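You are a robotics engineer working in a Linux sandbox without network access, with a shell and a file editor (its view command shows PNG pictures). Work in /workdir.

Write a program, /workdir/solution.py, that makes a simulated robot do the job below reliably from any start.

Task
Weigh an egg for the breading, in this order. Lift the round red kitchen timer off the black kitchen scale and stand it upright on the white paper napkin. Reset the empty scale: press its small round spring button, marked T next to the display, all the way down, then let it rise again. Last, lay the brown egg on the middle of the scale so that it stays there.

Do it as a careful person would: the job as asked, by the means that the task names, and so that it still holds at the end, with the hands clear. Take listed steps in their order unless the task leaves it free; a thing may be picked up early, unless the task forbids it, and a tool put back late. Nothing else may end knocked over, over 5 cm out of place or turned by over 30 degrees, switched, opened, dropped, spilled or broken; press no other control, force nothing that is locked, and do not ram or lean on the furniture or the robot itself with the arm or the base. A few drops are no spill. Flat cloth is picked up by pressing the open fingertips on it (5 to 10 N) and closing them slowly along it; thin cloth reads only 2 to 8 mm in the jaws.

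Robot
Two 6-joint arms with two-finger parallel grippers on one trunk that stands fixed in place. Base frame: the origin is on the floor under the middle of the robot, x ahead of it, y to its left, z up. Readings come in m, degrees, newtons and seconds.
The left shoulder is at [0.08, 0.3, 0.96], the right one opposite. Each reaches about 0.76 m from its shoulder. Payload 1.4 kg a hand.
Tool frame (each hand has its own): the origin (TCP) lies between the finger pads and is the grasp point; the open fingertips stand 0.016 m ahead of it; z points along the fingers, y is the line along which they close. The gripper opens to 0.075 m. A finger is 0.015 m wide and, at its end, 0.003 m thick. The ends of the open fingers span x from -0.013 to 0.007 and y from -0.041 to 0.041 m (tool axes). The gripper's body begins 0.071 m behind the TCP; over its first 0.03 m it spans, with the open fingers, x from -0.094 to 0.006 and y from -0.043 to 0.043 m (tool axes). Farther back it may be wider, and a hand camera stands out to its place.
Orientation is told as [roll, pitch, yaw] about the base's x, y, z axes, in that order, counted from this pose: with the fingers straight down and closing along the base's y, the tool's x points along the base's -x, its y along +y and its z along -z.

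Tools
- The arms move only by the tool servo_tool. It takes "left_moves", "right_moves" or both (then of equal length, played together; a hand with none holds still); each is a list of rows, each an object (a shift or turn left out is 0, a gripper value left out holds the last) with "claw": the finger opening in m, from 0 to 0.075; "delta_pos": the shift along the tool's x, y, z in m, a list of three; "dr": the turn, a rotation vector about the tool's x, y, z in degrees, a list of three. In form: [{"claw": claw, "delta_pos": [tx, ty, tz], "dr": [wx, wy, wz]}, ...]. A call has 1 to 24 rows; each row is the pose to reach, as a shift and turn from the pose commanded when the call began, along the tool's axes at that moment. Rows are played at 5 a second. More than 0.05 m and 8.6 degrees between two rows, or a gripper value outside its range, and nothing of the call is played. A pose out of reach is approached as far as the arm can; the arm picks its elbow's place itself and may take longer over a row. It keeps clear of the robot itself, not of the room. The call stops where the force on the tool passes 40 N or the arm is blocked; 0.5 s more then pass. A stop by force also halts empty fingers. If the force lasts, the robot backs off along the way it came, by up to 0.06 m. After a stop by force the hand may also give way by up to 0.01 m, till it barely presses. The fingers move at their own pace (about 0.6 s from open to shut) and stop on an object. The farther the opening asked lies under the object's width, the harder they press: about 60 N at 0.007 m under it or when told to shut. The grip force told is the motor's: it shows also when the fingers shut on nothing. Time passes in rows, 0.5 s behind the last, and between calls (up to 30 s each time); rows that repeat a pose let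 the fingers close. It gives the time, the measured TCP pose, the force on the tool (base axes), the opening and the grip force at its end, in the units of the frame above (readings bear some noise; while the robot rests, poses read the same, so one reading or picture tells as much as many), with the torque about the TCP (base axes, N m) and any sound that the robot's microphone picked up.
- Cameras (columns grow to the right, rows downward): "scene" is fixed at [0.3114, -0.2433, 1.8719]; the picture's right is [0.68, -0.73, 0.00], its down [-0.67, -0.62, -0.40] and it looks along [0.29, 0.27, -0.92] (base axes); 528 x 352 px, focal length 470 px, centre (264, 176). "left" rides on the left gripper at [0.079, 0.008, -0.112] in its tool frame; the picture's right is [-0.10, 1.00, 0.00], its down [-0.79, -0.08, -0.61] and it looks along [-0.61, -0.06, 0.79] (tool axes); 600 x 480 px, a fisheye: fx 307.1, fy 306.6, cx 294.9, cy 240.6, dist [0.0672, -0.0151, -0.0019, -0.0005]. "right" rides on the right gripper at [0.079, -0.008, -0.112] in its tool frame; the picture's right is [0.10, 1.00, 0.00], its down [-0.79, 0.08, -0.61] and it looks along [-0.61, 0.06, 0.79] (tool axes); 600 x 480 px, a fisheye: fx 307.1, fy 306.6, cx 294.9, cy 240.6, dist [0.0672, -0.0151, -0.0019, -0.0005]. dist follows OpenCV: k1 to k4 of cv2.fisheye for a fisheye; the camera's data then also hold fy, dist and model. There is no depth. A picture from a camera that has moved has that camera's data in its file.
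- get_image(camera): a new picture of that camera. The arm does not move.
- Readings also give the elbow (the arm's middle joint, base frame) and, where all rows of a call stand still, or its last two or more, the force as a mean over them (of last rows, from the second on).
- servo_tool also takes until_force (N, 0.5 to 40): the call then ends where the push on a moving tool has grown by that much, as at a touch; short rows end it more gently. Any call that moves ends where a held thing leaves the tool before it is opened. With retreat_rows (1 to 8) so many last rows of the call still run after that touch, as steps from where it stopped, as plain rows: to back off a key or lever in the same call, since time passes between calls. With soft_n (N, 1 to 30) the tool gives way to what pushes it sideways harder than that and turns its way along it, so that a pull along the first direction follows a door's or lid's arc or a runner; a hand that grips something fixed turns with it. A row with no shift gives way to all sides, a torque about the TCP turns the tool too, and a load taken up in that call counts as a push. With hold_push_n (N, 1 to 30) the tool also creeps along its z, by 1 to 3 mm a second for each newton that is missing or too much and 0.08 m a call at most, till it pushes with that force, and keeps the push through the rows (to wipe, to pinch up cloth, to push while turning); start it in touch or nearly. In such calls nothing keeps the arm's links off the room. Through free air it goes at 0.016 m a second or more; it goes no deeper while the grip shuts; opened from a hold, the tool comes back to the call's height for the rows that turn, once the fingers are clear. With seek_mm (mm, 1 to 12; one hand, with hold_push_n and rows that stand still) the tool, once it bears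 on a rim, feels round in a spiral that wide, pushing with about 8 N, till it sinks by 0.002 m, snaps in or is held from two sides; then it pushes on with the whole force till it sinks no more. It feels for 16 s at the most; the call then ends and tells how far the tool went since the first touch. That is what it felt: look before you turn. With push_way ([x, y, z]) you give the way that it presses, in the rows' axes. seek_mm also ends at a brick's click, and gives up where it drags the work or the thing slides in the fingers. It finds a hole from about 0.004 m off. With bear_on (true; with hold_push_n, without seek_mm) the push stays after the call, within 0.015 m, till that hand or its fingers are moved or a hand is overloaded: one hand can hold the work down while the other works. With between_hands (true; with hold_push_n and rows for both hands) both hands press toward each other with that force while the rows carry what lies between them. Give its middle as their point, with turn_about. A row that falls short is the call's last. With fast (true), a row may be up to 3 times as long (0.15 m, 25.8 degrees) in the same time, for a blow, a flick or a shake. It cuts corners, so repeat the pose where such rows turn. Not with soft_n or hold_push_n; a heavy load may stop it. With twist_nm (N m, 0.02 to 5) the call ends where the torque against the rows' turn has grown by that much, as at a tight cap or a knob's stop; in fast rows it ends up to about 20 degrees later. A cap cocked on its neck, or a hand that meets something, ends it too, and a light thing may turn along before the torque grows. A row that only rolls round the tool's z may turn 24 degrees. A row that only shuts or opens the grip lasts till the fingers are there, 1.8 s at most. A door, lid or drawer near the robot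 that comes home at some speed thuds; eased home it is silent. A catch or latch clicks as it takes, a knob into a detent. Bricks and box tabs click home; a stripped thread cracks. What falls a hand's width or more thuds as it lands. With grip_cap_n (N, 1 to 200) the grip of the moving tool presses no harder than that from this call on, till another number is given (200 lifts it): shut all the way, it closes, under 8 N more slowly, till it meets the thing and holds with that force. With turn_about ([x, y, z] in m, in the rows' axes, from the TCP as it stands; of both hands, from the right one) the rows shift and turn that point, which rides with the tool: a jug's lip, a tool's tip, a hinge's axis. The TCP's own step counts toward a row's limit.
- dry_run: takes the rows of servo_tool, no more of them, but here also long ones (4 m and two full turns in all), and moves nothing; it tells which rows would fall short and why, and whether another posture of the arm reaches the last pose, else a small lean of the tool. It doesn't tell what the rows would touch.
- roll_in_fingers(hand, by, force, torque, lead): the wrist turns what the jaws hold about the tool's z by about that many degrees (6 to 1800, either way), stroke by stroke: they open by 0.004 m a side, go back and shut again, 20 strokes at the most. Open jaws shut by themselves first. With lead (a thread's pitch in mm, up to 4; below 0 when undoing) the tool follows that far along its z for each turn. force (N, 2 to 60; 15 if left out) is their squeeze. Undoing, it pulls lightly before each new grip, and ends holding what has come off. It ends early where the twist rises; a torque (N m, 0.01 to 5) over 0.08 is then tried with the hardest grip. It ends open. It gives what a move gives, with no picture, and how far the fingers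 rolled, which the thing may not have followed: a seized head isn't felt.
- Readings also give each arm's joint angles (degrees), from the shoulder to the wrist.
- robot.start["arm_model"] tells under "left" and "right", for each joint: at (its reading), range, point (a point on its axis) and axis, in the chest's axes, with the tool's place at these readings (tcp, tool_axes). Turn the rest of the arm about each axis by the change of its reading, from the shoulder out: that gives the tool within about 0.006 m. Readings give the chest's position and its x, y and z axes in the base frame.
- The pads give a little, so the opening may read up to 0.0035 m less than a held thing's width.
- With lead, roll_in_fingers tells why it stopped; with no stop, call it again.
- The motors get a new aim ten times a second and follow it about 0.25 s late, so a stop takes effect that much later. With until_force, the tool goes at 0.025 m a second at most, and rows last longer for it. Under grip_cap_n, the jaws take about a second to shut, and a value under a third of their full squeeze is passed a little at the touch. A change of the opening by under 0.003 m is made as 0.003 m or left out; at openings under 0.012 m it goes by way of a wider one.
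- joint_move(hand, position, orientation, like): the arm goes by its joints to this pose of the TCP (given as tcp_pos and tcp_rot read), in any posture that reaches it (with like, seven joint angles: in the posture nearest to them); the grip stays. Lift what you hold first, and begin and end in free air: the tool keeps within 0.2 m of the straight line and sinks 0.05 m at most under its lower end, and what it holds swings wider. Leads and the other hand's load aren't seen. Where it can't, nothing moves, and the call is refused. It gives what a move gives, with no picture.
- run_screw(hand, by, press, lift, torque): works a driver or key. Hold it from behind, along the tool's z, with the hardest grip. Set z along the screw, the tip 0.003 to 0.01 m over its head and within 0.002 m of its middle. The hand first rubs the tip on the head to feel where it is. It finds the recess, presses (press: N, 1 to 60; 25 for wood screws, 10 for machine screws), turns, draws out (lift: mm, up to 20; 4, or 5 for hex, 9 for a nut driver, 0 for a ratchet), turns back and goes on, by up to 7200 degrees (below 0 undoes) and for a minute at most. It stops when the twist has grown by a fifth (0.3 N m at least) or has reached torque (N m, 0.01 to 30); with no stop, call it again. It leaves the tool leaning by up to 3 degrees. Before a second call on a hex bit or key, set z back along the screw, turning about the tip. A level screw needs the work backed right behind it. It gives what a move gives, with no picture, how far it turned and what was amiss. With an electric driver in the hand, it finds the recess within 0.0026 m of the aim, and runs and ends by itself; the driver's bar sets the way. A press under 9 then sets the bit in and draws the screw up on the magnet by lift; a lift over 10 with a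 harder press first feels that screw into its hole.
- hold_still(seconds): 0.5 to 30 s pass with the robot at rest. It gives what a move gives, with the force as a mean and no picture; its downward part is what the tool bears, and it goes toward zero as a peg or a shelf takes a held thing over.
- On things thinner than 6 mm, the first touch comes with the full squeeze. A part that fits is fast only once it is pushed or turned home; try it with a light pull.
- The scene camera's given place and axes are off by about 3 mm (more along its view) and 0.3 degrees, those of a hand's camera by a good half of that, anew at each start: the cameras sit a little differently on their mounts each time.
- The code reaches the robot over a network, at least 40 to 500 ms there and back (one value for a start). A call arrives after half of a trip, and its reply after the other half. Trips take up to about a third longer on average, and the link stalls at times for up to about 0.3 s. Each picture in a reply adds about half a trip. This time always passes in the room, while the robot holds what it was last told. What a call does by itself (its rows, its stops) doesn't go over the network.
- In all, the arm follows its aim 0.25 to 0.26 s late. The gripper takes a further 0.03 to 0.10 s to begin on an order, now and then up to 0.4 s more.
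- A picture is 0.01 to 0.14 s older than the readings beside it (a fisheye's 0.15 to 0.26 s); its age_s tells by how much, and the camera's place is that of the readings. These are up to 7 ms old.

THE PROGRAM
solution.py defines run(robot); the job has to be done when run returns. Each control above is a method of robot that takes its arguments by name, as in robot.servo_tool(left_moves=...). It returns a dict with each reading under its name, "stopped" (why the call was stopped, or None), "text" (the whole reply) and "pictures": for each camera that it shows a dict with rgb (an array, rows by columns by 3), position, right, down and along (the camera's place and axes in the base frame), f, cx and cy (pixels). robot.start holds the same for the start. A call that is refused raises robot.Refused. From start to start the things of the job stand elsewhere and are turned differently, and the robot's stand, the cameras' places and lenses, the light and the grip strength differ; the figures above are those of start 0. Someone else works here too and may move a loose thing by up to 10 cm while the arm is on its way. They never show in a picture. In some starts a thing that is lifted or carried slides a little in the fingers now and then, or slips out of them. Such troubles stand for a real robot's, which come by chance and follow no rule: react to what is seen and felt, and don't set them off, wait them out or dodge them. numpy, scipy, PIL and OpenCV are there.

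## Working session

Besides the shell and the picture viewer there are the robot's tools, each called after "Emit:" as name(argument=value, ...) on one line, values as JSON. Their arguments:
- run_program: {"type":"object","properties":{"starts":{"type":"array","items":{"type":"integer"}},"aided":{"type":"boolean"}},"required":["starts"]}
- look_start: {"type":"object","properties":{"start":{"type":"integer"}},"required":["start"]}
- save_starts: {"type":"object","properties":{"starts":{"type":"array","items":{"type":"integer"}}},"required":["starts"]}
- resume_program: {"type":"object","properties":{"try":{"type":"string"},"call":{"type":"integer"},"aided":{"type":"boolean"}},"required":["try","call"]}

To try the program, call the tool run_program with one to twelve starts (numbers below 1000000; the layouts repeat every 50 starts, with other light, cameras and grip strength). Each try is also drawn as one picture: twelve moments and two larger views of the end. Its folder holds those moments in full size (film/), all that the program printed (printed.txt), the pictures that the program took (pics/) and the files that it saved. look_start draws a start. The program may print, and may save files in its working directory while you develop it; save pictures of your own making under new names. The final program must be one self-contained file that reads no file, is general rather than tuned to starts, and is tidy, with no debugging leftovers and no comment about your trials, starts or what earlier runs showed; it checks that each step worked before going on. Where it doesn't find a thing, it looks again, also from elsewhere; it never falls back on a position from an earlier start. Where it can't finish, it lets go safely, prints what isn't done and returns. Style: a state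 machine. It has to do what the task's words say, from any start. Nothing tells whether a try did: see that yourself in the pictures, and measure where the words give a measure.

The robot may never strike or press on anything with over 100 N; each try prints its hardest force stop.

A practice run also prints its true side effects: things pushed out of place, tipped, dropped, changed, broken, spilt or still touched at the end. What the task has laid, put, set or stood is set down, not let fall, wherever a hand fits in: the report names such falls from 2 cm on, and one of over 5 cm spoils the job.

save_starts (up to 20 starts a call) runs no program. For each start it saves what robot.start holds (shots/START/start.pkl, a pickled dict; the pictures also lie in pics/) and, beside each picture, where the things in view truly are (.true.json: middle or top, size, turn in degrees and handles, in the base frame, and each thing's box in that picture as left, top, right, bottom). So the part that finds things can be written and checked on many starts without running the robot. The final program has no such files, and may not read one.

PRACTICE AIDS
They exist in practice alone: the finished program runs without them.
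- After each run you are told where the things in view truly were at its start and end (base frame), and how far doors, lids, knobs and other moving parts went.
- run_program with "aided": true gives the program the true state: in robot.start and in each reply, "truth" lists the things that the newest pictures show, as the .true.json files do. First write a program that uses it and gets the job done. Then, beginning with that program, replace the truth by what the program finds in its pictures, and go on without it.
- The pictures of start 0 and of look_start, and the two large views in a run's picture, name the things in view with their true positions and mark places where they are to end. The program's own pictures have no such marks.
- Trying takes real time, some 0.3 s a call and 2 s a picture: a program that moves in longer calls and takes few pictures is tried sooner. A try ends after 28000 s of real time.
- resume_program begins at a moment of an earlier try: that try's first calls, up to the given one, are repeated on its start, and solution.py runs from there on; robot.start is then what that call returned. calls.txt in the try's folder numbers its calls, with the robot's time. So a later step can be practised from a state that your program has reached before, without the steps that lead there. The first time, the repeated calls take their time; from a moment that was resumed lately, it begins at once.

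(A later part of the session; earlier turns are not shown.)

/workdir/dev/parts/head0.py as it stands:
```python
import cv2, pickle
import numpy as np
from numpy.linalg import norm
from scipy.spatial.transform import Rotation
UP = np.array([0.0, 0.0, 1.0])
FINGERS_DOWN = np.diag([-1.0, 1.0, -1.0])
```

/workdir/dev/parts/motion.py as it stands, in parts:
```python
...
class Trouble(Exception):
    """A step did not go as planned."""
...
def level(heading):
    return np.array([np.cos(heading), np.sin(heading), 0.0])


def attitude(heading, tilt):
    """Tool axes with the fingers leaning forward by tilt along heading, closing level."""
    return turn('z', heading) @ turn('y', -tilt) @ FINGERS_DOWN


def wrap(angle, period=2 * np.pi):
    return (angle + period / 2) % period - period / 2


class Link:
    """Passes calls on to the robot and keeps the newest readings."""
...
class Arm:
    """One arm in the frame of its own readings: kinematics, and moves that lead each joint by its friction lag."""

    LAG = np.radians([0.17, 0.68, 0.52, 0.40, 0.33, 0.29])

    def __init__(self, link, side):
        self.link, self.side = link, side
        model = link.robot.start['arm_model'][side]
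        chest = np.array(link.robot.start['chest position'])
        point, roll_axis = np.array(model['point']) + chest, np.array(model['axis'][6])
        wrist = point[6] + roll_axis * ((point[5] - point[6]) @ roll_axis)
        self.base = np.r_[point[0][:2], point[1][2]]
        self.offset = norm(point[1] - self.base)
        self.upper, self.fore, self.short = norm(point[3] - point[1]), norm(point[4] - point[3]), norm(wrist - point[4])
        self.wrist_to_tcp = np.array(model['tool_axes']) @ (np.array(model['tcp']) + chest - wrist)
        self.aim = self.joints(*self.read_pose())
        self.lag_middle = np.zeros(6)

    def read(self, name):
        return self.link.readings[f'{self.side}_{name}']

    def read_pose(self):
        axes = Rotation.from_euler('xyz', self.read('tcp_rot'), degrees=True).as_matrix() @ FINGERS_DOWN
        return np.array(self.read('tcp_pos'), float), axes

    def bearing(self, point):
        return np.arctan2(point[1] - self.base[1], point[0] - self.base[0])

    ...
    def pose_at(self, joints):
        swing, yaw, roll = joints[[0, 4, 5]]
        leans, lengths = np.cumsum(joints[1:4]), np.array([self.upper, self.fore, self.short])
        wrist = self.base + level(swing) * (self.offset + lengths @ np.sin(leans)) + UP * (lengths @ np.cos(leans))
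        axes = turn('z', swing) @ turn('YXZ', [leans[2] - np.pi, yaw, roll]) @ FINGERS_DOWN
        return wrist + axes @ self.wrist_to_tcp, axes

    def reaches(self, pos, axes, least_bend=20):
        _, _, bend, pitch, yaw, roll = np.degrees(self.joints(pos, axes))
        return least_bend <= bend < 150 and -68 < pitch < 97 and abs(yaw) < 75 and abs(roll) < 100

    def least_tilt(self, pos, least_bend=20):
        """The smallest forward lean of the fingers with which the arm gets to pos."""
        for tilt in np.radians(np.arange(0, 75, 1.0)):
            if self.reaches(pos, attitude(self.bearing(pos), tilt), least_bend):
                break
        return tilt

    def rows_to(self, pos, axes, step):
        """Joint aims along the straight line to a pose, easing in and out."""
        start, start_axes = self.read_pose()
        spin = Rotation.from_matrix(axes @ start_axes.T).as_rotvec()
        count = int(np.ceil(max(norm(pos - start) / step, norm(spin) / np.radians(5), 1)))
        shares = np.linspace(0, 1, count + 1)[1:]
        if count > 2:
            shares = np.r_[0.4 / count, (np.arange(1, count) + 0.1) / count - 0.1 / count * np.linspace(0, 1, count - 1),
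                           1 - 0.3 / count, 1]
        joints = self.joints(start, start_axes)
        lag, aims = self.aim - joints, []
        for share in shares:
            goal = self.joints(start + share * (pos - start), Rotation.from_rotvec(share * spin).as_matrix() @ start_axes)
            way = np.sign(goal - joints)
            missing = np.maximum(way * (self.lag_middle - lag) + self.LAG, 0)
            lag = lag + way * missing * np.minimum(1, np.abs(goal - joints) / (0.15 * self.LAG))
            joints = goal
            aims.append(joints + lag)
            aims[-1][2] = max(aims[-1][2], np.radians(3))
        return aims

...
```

Emit:
run_program(starts=[1,3], aided=true)

```text
start 1: the program ran to its end; ended at 104 s after 94 calls; force stops 0; side effects: none; picture: runs/006_start1/film.png
truly, at the start (base frame, m): kitchen timer middle [0.61, 0.0, 0.935], turned -90.0 degrees; paper napkin middle [0.568, -0.222, 0.901], its own corners [[0.479, -0.19, 0.9], [0.56, -0.316, 0.9], [0.56, -0.316, 0.901], [0.479, -0.19, 0.901]], 54% lying open; kitchen scale tare button middle [0.504, -0.055, 0.919], slid to -0.0 (shut 0.0, open 0.002); egg middle [0.634, 0.274, 0.921], turned 153.0 degrees; kitchen scale pan top [0.608, 0.0, 0.918], turned -90.0 degrees; kitchen scale middle [0.59, 0.0, 0.909], turned -90.0 degrees; small ramekin middle [0.695, 0.475, 0.923], turned -90.0 degrees; dial middle [0.61, 0.0, 0.966], turned to 0.0 degrees (shut 0.0, open 355.0)
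truly, at the end (base frame, m): kitchen timer middle [0.569, -0.222, 0.918], turned -115.0 degrees; paper napkin middle [0.57, -0.221, 0.901], its own corners [[0.481, -0.188, 0.9], [0.561, -0.315, 0.9], [0.561, -0.315, 0.901], [0.481, -0.188, 0.901]], 54% lying open; kitchen scale tare button middle [0.504, -0.055, 0.919], slid to -0.0 (shut 0.0, open 0.002); egg middle [0.606, 0.01, 0.938], turned 148.0 degrees; kitchen scale pan top [0.608, 0.0, 0.918], turned -90.0 degrees; dial middle [0.569, -0.222, 0.949], turned to 0.0 degrees (shut 0.0, open 355.0)
truly, parts that move: kitchen scale tare button slides from 0 (shut) to 2 (open) mm: -0 at the start, -0 to 2 on the way, -0 at the end; dial turns from 0 (shut) to 355 (open) degrees: 0 at the start, 0 to 0 on the way, 0 at the end
0.7] 0.9364 [4.2, 2.1, 7.1] [0.634, 0.274, 0.921] [0.569, -0.222, 0.918] 0.002 []
b4 right 60.2 [0.5 0.7 0.4] [ 0.2 -0.1  0.2] bend 36 0.0 []
park right 65.3 [-1.  -0.6  0.4] [-0.   0.3  0.2] bend 75 0.0 []
egg0 left 69.0 [-24.2  17.9 -13.2] [-0.8  1.   4.5] bend 3 0.0749 []
egg1 left 71.6 [-8.  18.8  4.6] [1.  0.9 1.8] bend 52 0.066 []
egg2 left 73.9 [-0.4  3.4  4.5] [-0.3 -0.5  1.1] bend 59 0.066 []
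egg2 left 74.7 [-2.6 -0.3 -2.6] [-0.3  0.6  0.2] bend 58 0.066 []
egg2 left 75.5 [ 0.5  1.4 -0.9] [0.5 0.2 0.4] bend 57 0.066 []
egg3 left 77.5 [-5.4  3.6  0.9] [0.3 0.5 0.8] bend 48 0.066 []
egg3 left 78.3 [1.5 1.5 0.9] [ 0.2 -0.3  0.1] bend 47 0.066 []
egg tilt 45.0 off 2.0000000000000027 {'name': 'egg', 'centre': [0.634, 0.274, 0.921], 'size': [0.056, 0.043, 0.042], 'yaw': 153.0, 'tilt': 0, 'foot_top_z': [0.9, 0.942]}
claw 0 0.0422 10.6 [0.6377, 0.2723, 0.9239]
{'name': 'egg', 'centre': [0.633, 0.28, 0.92], 'size': [0.056, 0.043, 0.042], 'yaw': 153.0, 'tilt': 12, 'foot_top_z': [0.893, 0.948]}
lift left 83.2 [-2.8  2.6 -6.6] [-0.2  0.9  0.3] bend 42 0.0422 []
lift left 84.0 [0.5 0.1 3.6] [ 0.1 -0.2 -0.1] bend 41 0.0422 []
{'name': 'egg', 'centre': [0.63, 0.281, 0.952], 'size': [0.056, 0.043, 0.042], 'yaw': 153.0, 'tilt': 11, 'foot_top_z': [0.925, 0.979]}
carry left 87.9 [ 5.5 -7.5 -2.3] [0.8 0.8 0.4] bend 42 0.0419 []
carry left 89.7 [ 0.2 -2.4 -2.6] [ 0.2  0.4 -0.2] bend 21 0.0419 []
carry left 90.4 [ 2.2 -3.  -1.2] [-0.1 -0.4 -0. ] bend 23 0.0419 []
carry left 91.2 [-0.7 -0.5 -2. ] [ 0.2  0.  -0.3] bend 24 0.0419 []
  low [0.3 0.8 1.3] 0.9463 [3.3, -2.8, 2.0] [0.605, 0.011, 0.938] [0.569, -0.222, 0.918] -0.0 []
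  low [1.7 0.2 4.4] 0.9464 [9.7, -5.5, 3.8] [0.607, 0.011, 0.938] [0.569, -0.222, 0.918] -0.0 []
{'name': 'egg', 'centre': [0.607, 0.011, 0.938], 'size': [0.056, 0.043, 0.042], 'yaw': 149.0, 'tilt': 14, 'foot_top_z': [0.91, 0.967]}
claw 0.0479 0.0479 0.1 [0.6094, -0.0007, 0.9462]
{'name': 'egg', 'centre': [0.606, 0.01, 0.938], 'size': [0.056, 0.043, 0.042], 'yaw': 148.0, 'tilt': 12, 'foot_top_z': [0.911, 0.966]}
claw 0.07 0.07 0.1 [0.609, -0.001, 0.9473]
{'name': 'egg', 'centre': [0.606, 0.01, 0.938], 'size': [0.056, 0.043, 0.042], 'yaw': 148.0, 'tilt': 12, 'foot_top_z': [0.911, 0.966]}
back left 97.3 [ 0.8 -2.2 -7.5] [1.  0.9 0. ] bend 43 0.07 []
{'name': 'egg', 'centre': [0.606, 0.01, 0.938], 'size': [0.056, 0.043, 0.042], 'yaw': 148.0, 'tilt': 12, 'foot_top_z': [0.911, 0.966]}
park left 103.6 [-16.1  -2.9   8.2] [-2.3 -0.4  0.3] bend 72 0.07 []

start 3: the program ran to its end; ended at 107 s after 84 calls; force stops 0; side effects: none; picture: runs/006_start3/film.png
truly, at the start (base frame, m): kitchen timer middle [0.56, 0.0, 0.935], turned -90.0 degrees; paper napkin middle [0.518, -0.222, 0.901], its own corners [[0.429, -0.19, 0.9], [0.51, -0.316, 0.9], [0.51, -0.316, 0.901], [0.429, -0.19, 0.901]], 54% lying open; kitchen scale tare button middle [0.454, -0.055, 0.919], slid to -0.0 (shut 0.0, open 0.002); egg middle [0.521, 0.133, 0.921], turned 55.0 degrees; kitchen scale pan top [0.558, 0.0, 0.918], turned -90.0 degrees; dial middle [0.56, 0.0, 0.966], turned to 0.0 degrees (shut 0.0, open 355.0); kitchen scale middle [0.54, 0.0, 0.909], turned -90.0 degrees; small ramekin middle [0.645, 0.475, 0.923], turned -90.0 degrees; rectangular dish middle [0.722, 0.253, 0.934], turned -90.0 degrees; fork middle [0.69, 0.395, 0.911], turned -4.0 degrees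; tongs middle [0.639, -0.612, 0.915], turned -92.0 degrees
truly, at the end (base frame, m): kitchen timer middle [0.52, -0.221, 0.918], turned -111.0 degrees; paper napkin middle [0.518, -0.222, 0.901], its own corners [[0.429, -0.19, 0.9], [0.51, -0.316, 0.9], [0.51, -0.316, 0.901], [0.429, -0.19, 0.901]], 54% lying open; kitchen scale tare button middle [0.454, -0.055, 0.919], slid to -0.0 (shut 0.0, open 0.002); egg middle [0.565, 0.003, 0.937], turned -35.0 degrees; kitchen scale pan top [0.558, 0.0, 0.918], turned -90.0 degrees; dial middle [0.52, -0.221, 0.949], turned to 0.0 degrees (shut 0.0, open 355.0); small ramekin middle [0.645, 0.475, 0.923], turned -90.0 degrees; tongs middle [0.639, -0.612, 0.915], turned -92.0 degrees
truly, parts that move: kitchen scale tare button slides from 0 (shut) to 2 (open) mm: -0 at the start, -0 to 2 on the way, -0 at the end; dial turns from 0 (shut) to 355 (open) degrees: 0 at the start, 0 to 0 on the way, 0 at the end
-0.   0.4 19. ] 0.9347 [3.5, 1.5, 8.3] [0.521, 0.133, 0.921] [0.52, -0.221, 0.918] 0.002 []
  low [ 0.2  0.2 21.8] 0.9345 [3.0, 3.5, 9.1] [0.521, 0.133, 0.921] [0.52, -0.221, 0.918] 0.002 []
b4 right 59.0 [-0.8 -1.3  1.7] [ 0.3 -0.3  0.1] bend 53 0.0 []
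park right 64.2 [ 0.1 -1.4  0.3] [-0.   0.1  0.4] bend 75 0.0 []
egg0 left 68.7 [ 1.1  0.3 -2.4] [0.  0.6 0.2] bend 48 0.0751 []
egg1 left 73.1 [ 0.6 -1.1  0.2] [-0.7 -0.5 -1.6] bend 19 0.0661 []
egg2 left 75.7 [-0.2  0.5 -1.3] [-0.1 -0.1 -0. ] bend 36 0.0661 []
egg3 left 77.8 [-1.6 -0.7 -0.1] [ 0.3  0.3 -1. ] bend 39 0.0659 []
egg tilt 35.0 off -4.999999999999995 {'name': 'egg', 'centre': [0.521, 0.133, 0.921], 'size': [0.056, 0.043, 0.042], 'yaw': 55.0, 'tilt': 0, 'foot_top_z': [0.9, 0.942]}
claw 0 0.0416 6.2 [0.5209, 0.133, 0.9219]
{'name': 'egg', 'centre': [0.521, 0.14, 0.92], 'size': [0.056, 0.043, 0.042], 'yaw': 51.0, 'tilt': 21, 'foot_top_z': [0.887, 0.952]}
lift left 83.4 [-1.3  0.3 -3.4] [ 0.4  0.8 -0.3] bend 29 0.0416 []
{'name': 'egg', 'centre': [0.52, 0.141, 0.947], 'size': [0.056, 0.043, 0.042], 'yaw': 52.0, 'tilt': 21, 'foot_top_z': [0.915, 0.979]}
carry left 88.3 [-3.8  0.1 -1.7] [0.1 1.7 0.2] bend 45 0.0412 []
carry left 90.5 [-4.6  0.7 -4.1] [ 0.4  1.1 -0.1] bend 21 0.0412 []
carry left 91.4 [ 1.3  0.7 -1.2] [-0.1  0.   0.1] bend 20 0.0412 []
  low [ 0.1 -0.7 -1.8] 0.9432 [7.4, -5.1, 3.2] [0.565, 0.003, 0.937] [0.52, -0.221, 0.918] -0.0 []
  low [-0.1 -0.9  1. ] 0.943 [7.8, -4.4, 3.2] [0.565, 0.003, 0.937] [0.52, -0.221, 0.918] -0.0 []
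  low [-0.1 -0.6  4. ] 0.943 [10.3, -5.2, 4.9] [0.565, 0.003, 0.937] [0.52, -0.221, 0.918] -0.0 []
  low [-0.4 -1.1  7. ] 0.943 [12.0, -6.7, 5.1] [0.565, 0.003, 0.938] [0.52, -0.221, 0.918] -0.0 []
{'name': 'egg', 'centre': [0.565, 0.003, 0.938], 'size': [0.056, 0.043, 0.042], 'yaw': -35.0, 'tilt': 25, 'foot_top_z': [0.904, 0.971]}
claw 0.0472 0.0472 0.1 [0.5579, -0.0015, 0.9427]
{'name': 'egg', 'centre': [0.565, 0.003, 0.937], 'size': [0.056, 0.043, 0.042], 'yaw': -35.0, 'tilt': 25, 'foot_top_z': [0.904, 0.971]}
claw 0.07 0.0702 0.1 [0.5577, 0.0003, 0.9432]
{'name': 'egg', 'centre': [0.565, 0.003, 0.937], 'size': [0.056, 0.043, 0.042], 'yaw': -35.0, 'tilt': 25, 'foot_top_z': [0.904, 0.971]}
back left 100.8 [-0.1  0.1 -1.7] [-0.2  0.8 -0.1] bend 43 0.0702 []
{'name': 'egg', 'centre': [0.565, 0.003, 0.937], 'size': [0.056, 0.043, 0.042], 'yaw': -35.0, 'tilt': 25, 'foot_top_z': [0.904, 0.971]}
park left 106.5 [10.8 11.5  3.8] [ 0.1  1.2 -0.4] bend 72 0.0702 []
```

```bash
cd /workdir && cut -c1-150 runs/006_start1/printed.txt | head -48 | sed "s/'size.*'yaw/'yaw/"
```

```text
up left 2.2 [-0.5  0.3 -1. ] [-0.   0.4 -0. ] bend 74 0.0749 []
park left 5.1 [ 0.5  2.8 -3.1] [-0.3  0.3 -0.2] bend 75 0.0749 []
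up right 7.3 [-0.4 -0.6 -1. ] [-0.   0.4 -0. ] bend 74 0.0749 []
park right 10.3 [ 2.  -2.6 -2.9] [ 0.4  0.3 -0.2] bend 75 0.0749 []
cal right 13.3 [ 3.1  0.1 -1.8] [0.1 0.4 0.1] bend 72 0.0749 []
timer0 right 16.9 [ 1.8  0.1 -2. ] [-0.4  0.1  0.1] bend 31 0.0749 []
timer1 right 18.5 [-1.4  0.4 -2.8] [-0.   0.7  0.1] bend 47 0.0749 []
MOVED 1 [0.56  0.043 0.935]
back right 19.4 [ 1.2 -0.2 -0.2] [-0.  -0.4  0.3] bend 55 0.0749 []
timer1 right 21.0 [ 0.2 -0.4 -0.6] [ 0.2 -0.1 -0.3] bend 46 0.0749 []
timer2 right 23.1 [-2.   0.8  0.5] [-0.1  0.   0.2] bend 58 0.0749 []
timer3 right 25.1 [ 1.1 -0.5  1.3] [-0.1 -0.1  0.2] bend 29 0.0749 []
tilt 41.0
claw 0 0.0617 30.9 [0.5615, 0.0432, 0.9401]
lift right 27.7 [ -5.1  -2.  -11.7] [-1.4  1.8 -0.1] bend 24 0.0617 []
lift right 28.7 [ -2.   -2.3 -10.6] [-0.9  1.3  0. ] bend 25 0.0617 []
lift right 30.0 [1.  1.  1.6] [ 0.3 -0.3 -0.4] bend 24 0.0617 []
{'name': 'kitchen timer', 'centre': [0.561, 0.042, 0.948], 'yaw': -90.0, 'tilt': 0, 'foot_top_z': [0.931, 0.966]}
carry right 33.9 [-2.8  1.5 -1. ] [0.1 0.1 0.4] bend 71 0.0617 []
down right 35.7 [-3.2 -1.7 -2.8] [-0.1  0.7 -0. ] bend 75 0.0617 []
  low [ 0.1  1.2 -1.9] 0.9241 [3.8, 0.2, 0.5] [0.634, 0.274, 0.921] [0.566, -0.222, 0.92] -0.0 []
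  low [1.  1.3 1. ] 0.924 [1.1, 0.5, 1.1] [0.634, 0.274, 0.921] [0.567, -0.222, 0.92] -0.0 []
  low [1.5 1.2 2.4] 0.9224 [0.6, -0.6, 1.5] [0.634, 0.274, 0.921] [0.567, -0.222, 0.919] -0.0 []
  low [3.6 1.6 5.1] 0.9221 [2.1, -0.6, 2.3] [0.634, 0.274, 0.921] [0.569, -0.222, 0.919] -0.0 []
{'name': 'kitchen timer', 'centre': [0.569, -0.222, 0.919], 'yaw': -115.0, 'tilt': 1, 'foot_top_z': [0.9, 0.937]}
claw 0.075 0.0746 0.1 [0.5717, -0.2208, 0.9221]
back right 42.2 [ 4.1 -0.6  7. ] [-0.2 -1.8 -0. ] bend 91 0.0746 []
{'name': 'kitchen timer', 'centre': [0.569, -0.222, 0.918], 'yaw': -115.0, 'tilt': 0, 'foot_top_z': [0.901, 0.936]}
away right 44.1 [ 0.  -0.   3.4] [ 0.2 -0.4 -0.5] bend 59 0.0746 []
b0 right 46.5 [ 1.  -0.8  1.7] [ 0.3 -0.3  0.2] bend 35 0.0198 []
b1 right 47.6 [-0.   0.5  0.2] [ 0.4 -0.2 -0.2] bend 29 0.0 []
b2 right 49.3 [-0.1  0.6  3.8] [ 0.1 -0.3  0.4] bend 36 0.0 []
b2 right 50.1 [ 2.7 -0.2  0.7] [ 0.1 -0.6 -0.3] bend 36 0.0 []
b2 right 50.9 [-0.6  1.2 -0.2] [-0.   0.1  0.3] bend 35 0.0 []
  low [ 1.1 -0.5  1.1] 0.9438 [5.4, 3.1, 2.0] [0.634, 0.274, 0.921] [0.569, -0.222, 0.918] -0.0 []
  low [ 0.6 -0.7 -0.2] 0.9395 [6.7, 3.8, 2.2] [0.634, 0.274, 0.921] [0.569, -0.222, 0.918] 0.0007 []
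  low [ 0.8 -0.5  1.4] 0.9381 [8.7, 4.8, 4.6] [0.634, 0.274, 0.921] [0.569, -0.222, 0.918] 0.0016 ['heard: click']
  low [ 0.7 -0.5  4. ] 0.9377 [5.7, 4.4, 4.5] [0.634, 0.274, 0.921] [0.569, -0.222, 0.918] 0.0018 []
  low [ 0.5 -0.1  6.9] 0.9376 [6.5, 4.0, 4.8] [0.634, 0.274, 0.921] [0.569, -0.222, 0.918] 0.002 []
  low [ 0.5 -0.1  9.5] 0.9372 [7.5, 4.9, 6.7] [0.634, 0.274, 0.921] [0.569, -0.222, 0.918] 0.002 []
  low [ 0.3 -0.  12.3] 0.937 [3.9, 2.6, 5.1] [0.634, 0.274, 0.921] [0.569, -0.222, 0.918] 0.002 []
  low [ 0.4 -0.  15.1] 0.9368 [4.3, 2.3, 7.2] [0.634, 0.274, 0.921] [0.569, -0.222, 0.918] 0.002 []
  low [ 0.1 -0.1 17.9] 0.9366 [2.7, 1.7, 8.2] [0.634, 0.274, 0.921] [0.569, -0.222, 0.918] 0.002 []
  low [ 0.6 -0.7 20.7] 0.9364 [4.2, 2.1, 7.1] [0.634, 0.274, 0.921] [0.569, -0.222, 0.918] 0.002 []
b4 right 60.2 [0.5 0.7 0.4] [ 0.2 -0.1  0.2] bend 36 0.0 []
park right 65.3 [-1.  -0.6  0.4] [-0.   0.3  0.2] bend 75 0.0 []
egg0 left 69.0 [-24.2  17.9 -13.2] [-0.8  1.   4.5] bend 3 0.0749 []
egg1 left 71.6 [-8.  18.8  4.6] [1.  0.9 1.8] bend 52 0.066 []
```

View /workdir/runs/006_start1/film.png

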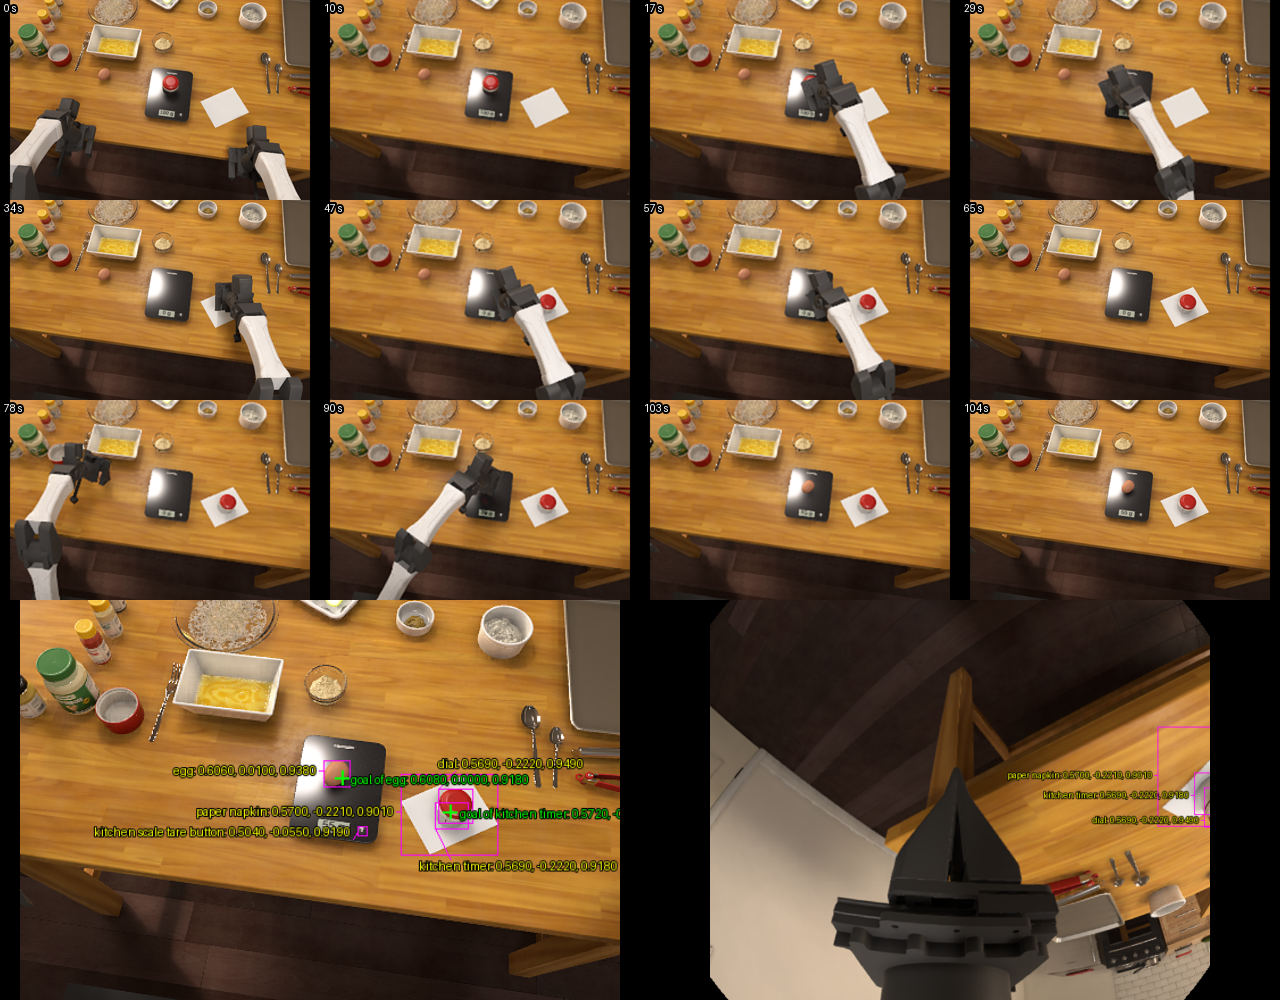

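```bash
cd /workdir && python3 - <<'EOF'
s=open('dev/parts/motion.py').read()
i=s.index("    def rows_to(")
s=s[:i]+'''    def sag(self, joints):
        """How far each joint must be led to bear the load in the hand."""
        height = self.pose_at(joints)[0][2]
        lever = np.array([self.pose_at(joints + 1e-4 * unit)[0][2] - height for unit in np.eye(6)]) / 1e-4
        return self.load * lever / self.STIFFNESS

    def aims_along(self, path):
        """Aims that make the joints follow a path that begins where they are."""
        lag = np.clip(self.aim - path[0] - self.sag(path[0]), -self.LAG, self.LAG)
        aims = []
        for before, joints in zip(path, path[1:]):
            share = np.minimum(1, np.abs(joints - before) / (0.15 * self.LAG))
            lag = lag + share * (np.sign(joints - before) * self.LAG - lag)
            aims.append(joints + lag + self.sag(joints))
            aims[-1][2] = max(aims[-1][2], np.radians(4))
        return aims

    def path(self, pos, axes, step, straight=True):
        """Joint angles on the way to a pose, along a line or joint by joint, easing in and out."""
        start, start_axes = self.read_pose()
        first, last = self.joints(start, start_axes), self.joints(pos, axes)
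        spin = Rotation.from_matrix(axes @ start_axes.T).as_rotvec()
        count = int(np.ceil(max(norm(pos - start) / step, norm(spin) / np.radians(5), np.abs(last - first).max() / 0.12, 1)))
        shares = np.linspace(0, 1, count + 1)
        if count > 2:
            shares = np.r_[0, 0.4 / count, shares[1:-1], 1 - 0.3 / count, 1]
        if not straight:
            return [first + share * (last - first) for share in shares]
        return [self.joints(start + share * (pos - start), Rotation.from_rotvec(share * spin).as_matrix() @ start_axes)
                for share in shares]

    def play(self, aims, claw=None, **options):
        """Sends joint aims as tool rows and returns the replies' text."""
        text = ''
        for first in range(0, len(aims), 24):
            origin, origin_axes = self.pose_at(self.aim)
            rows = []
            for aim in aims[first:first + 24]:
                pos, axes = self.pose_at(aim)
                rows.append({'delta_pos': ((pos - origin) @ origin_axes).tolist(),
                             'dr': Rotation.from_matrix(origin_axes.T @ axes).as_rotvec(degrees=True).tolist()})
                if claw is not None:
                    rows[-1]['claw'] = float(claw)
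            reply = self.link.call('servo_tool', **{f'{self.side}_moves': rows}, **options)
            self.aim, text = aim, text + reply['text']
            if reply['stopped']:
                self.aim = self.joints(*self.read_pose())
                raise Trouble(f'the {self.side} arm was stopped: {reply["stopped"]}')
        return text

    def move(self, pos, axes, step=0.025, straight=True, **options):
        """A move through free air. Lag that friction cannot explain corrects the belief about the aim."""
        path = self.path(pos, axes, step, straight)
        self.play(self.aims_along(path), **options)
        joints = self.joints(*self.read_pose())
        lag, travel = self.aim - joints - self.sag(joints), path[-1] - path[-2]
        moved = np.abs(joints - path[0]) > self.LAG
        likely = np.clip(lag, -1.6 * self.LAG, 1.6 * self.LAG)
        likely += np.where(moved, 0.35 * (np.sign(travel) * self.LAG - likely), 0)
        self.aim = self.aim + likely - lag

    def push(self, pos, axes, rows=2):
        """Aims at a pose that may lie beyond a surface; the soft joints turn the excess into a light force."""
        path = self.path(pos, axes, step=1.0)
        goal, start = self.aims_along([path[0], path[-1]])[-1], self.aim
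        return self.play([start + (goal - start) * share for share in np.linspace(0, 1, rows + 1)[1:]])
'''
s=s.replace("        self.lag_middle = np.zeros(6)\n","        self.load = 0.0\n")
s=s.replace("0.33, 0.29])\n","0.33, 0.29])\n    STIFFNESS = np.array([80.0, 80.0, 80.0, 10.0, 10.0, 10.0])\n")
open('dev/parts/motion.py','w').write(s)
EOF
cat > dev/parts/collect.py <<'EOF'
def run(robot):
    log=[('start',None,dict(robot.start))]; TR={}; calls=[]
    def upd(r):
        for t in r.get('truth',[]): TR[t['name']]=t
    class L2(Link):
        def call(s,control,**a):
            r=Link.call(s,control,**a); upd(r); calls.append((control,a,{k:v for k,v in r.items() if k!='pictures'}))
            for l in r['text'].split('\n'):
                if not any(l.startswith(k) for k in ('left','right','time','chest','taken')): print('   TEXT',l)
            return r
    link=L2(robot); A={s:Arm(link,s) for s in ('left','right')}
    upd(robot.start)
    def pic(c,tag):
        r=link.call('get_image',camera=c); log.append((tag,{k:v for k,v in link.readings.items() if k not in('pictures','truth')},dict(r)))
    def go(a,p,R,tag,tol=None,**kw):
        for i in range(3 if tol else 1):
            a.move(p,R,**kw); q,Q=a.read_pose()
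            print(tag,a.side,link.readings['time'],np.round((q-p)*1e3,1),np.round(Rotation.from_matrix(Q@R.T).as_rotvec(degrees=True),1),'bend %.0f'%np.degrees(a.aim[2]),a.read('opening'))
            if tol and norm(q-p)<tol: break
    def claw(a,c,**kw):
        a.play([a.aim],claw=c,**kw); print('claw',c,a.read('opening'),a.read('gripper_force'),a.read('tcp_pos'))
    def C(n): return np.array(TR[n]['centre'])
    def S(n): t=TR[n]; print('      ',n,t['centre'],t['yaw'],t['tilt'])
    def park(a):
        h=np.radians(45)*np.sign(a.base[1]); p=a.base+level(h)*.26; p[2]=1.05; go(a,p,attitude(h,.25),'park',straight=False,step=.03)
    def lower(a,p,R,n):
        a.load=0
        for d in np.arange(0,.03,.004):
            tgt=p-d*UP; a.push(tgt,R,4 if d==0 else 1); q=a.read_pose()[0]; print('  low',np.round((q-tgt)*1e3,1),q[2],a.read('force')); S(n)
            if q[2]-tgt[2]>.003: break
    try:
        for a in A.values():
            p,R=a.read_pose()
            if p[2]<1.0: p[2]=1.02; go(a,p,R,'up')
            park(a)
        pic('scene','survey')
        a=A['right']
        p=np.array([.45,-.36,.99]); go(a,p,attitude(0,.25),'cal',straight=False); pic('right','cal')
        for k,(back,up) in enumerate([(.11,.09),(.06,.065),(.055,.012),(0,0)]):
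            while True:
                T=C('kitchen timer'); G=T+.004*UP; h=a.bearing(G); t=a.least_tilt(G+.014*UP); R=attitude(h,t)
                if t>np.radians(54): G=G+.012*UP; t=a.least_tilt(G+.012*UP,12); R=attitude(h,t)
                go(a,G-back*level(h)+up*UP,R if k else attitude(h,t-.15),'timer%d'%k,tol=.003 if k>1 else None,step=.025 if k<2 else .012,straight=k>0); pic('right','timer%d'%k)
                if norm(C('kitchen timer')-T)<.008 or k==3: break
                print('MOVED',k,C('kitchen timer')); go(a,a.read_pose()[0]*[1,1,0]+1.01*UP-.02*level(h),R,'back')
                if k==2:
                    G=C('kitchen timer'); go(a,G-.06*level(a.bearing(G))+.065*UP,R,'back')
        print('tilt',np.degrees(t)); claw(a,0,grip_cap_n=30); a.load=1.8
        go(a,G+.014*UP,R,'lift',tol=.003,step=.005); pic('right','timer_lift'); S('kitchen timer')
        P=C('paper napkin'); P[2]=G[2]-.017; R=attitude(a.bearing(P),t)
        go(a,P+.031*UP,R,'carry',step=.02); pic('right','timer_over'); S('kitchen timer')
        go(a,P+.008*UP,R,'down',step=.01); S('kitchen timer'); lower(a,P-.002*UP,R,'kitchen timer'); pic('right','timer_down')
        claw(a,.075); go(a,a.read_pose()[0]-.06*level(a.bearing(P))+.012*UP,R,'back',step=.012); pic('right','timer_left'); S('kitchen timer')
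        go(a,P-.1*level(a.bearing(P))+.09*UP,attitude(a.bearing(P),.4),'away',claw=0); pic('right','timer_away')
        K=np.array(TR['kitchen scale tare button']['handles'][0]); h=a.bearing(K); t=max(a.least_tilt(K+.05*UP),.35); R=attitude(h,t); G=K-R@[.005,0,.016]
        go(a,G+.04*UP-.02*level(h),R,'b0'); pic('right','button0')
        go(a,G+.012*UP,R,'b2',tol=.002,step=.008); pic('right','button2')
        a.push(G-.015*UP,R,6); print(np.round((a.read_pose()[0]-G)*1e3,1),a.read('force'),TR['kitchen scale tare button']['now']); pic('right','button3')
        go(a,G+.05*UP-.02*level(h),R,'b4'); park(a); pic('scene','tared')
        a=A['left']; Q=np.array(TR['kitchen scale pan']['top'])+.022*UP; t=a.least_tilt(Q+.012*UP)
        if t>np.radians(54): print('TOO FAR'); Q=Q-.025*level(a.bearing(Q)); t=a.least_tilt(Q+.012*UP)
        for k,(back,up) in enumerate([(.09,.11),(.04,.06),(.035,.02),(0,0)]):
            while True:
                E=C('egg'); ey=np.radians(TR['egg']['yaw'])
                hs=[x for x in np.radians(np.arange(-60,61,5)) if a.reaches(E+.03*UP,attitude(x,t)) and a.reaches(E+.06*UP-.04*level(x),attitude(x,t))]
                h=min(hs,key=lambda x:abs(wrap(x-ey,np.pi))); R=attitude(h,t); G=E+.002*UP
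                if k==0: p=G-back*level(a.bearing(E))+up*UP; go(a,p,attitude(a.bearing(E),max(.25,a.least_tilt(p,30))),'egg0',claw=.075,straight=False)
                else: go(a,G-back*level(h)+up*UP,R,'egg%d'%k,tol=.003 if k>1 else None,step=.025 if k<2 else .01,claw=.066,straight=k>1)
                pic('left','egg%d'%k)
                if norm(C('egg')-E)<.008 or k==3: break
                print('MOVED',k,C('egg')); go(a,a.read_pose()[0]*[1,1,0]+.985*UP,R,'back')
        print('egg tilt',np.degrees(t),'off',np.degrees(wrap(h-ey,np.pi))); S('egg'); claw(a,0,grip_cap_n=8); S('egg'); a.load=.55
        go(a,G+.032*UP,R,'lift',tol=.004,step=.008); pic('left','egg_lift'); R=attitude(a.bearing(Q),t); S('egg')
        go(a,Q+.015*UP-.04*level(a.bearing(Q)),R,'carry',step=.02); pic('left','egg_near'); S('egg')
        go(a,Q+.012*UP,R,'carry',step=.012,tol=.003); S('egg'); lower(a,Q+.002*UP,R,'egg'); pic('left','egg_down')
        claw(a,a.read('opening')+.006); S('egg'); claw(a,.07); S('egg')
        go(a,a.read_pose()[0]-.05*level(a.bearing(Q))+.04*UP,R,'back',step=.012); pic('left','egg_left'); S('egg')
        park(a); pic('scene','end')
    finally: pickle.dump(log,open('log.pkl','wb')); pickle.dump(calls,open('calls.pkl','wb'))
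EOF
cat dev/parts/head0.py dev/parts/motion.py dev/parts/collect.py > solution.py
```

```text
(no output)
```

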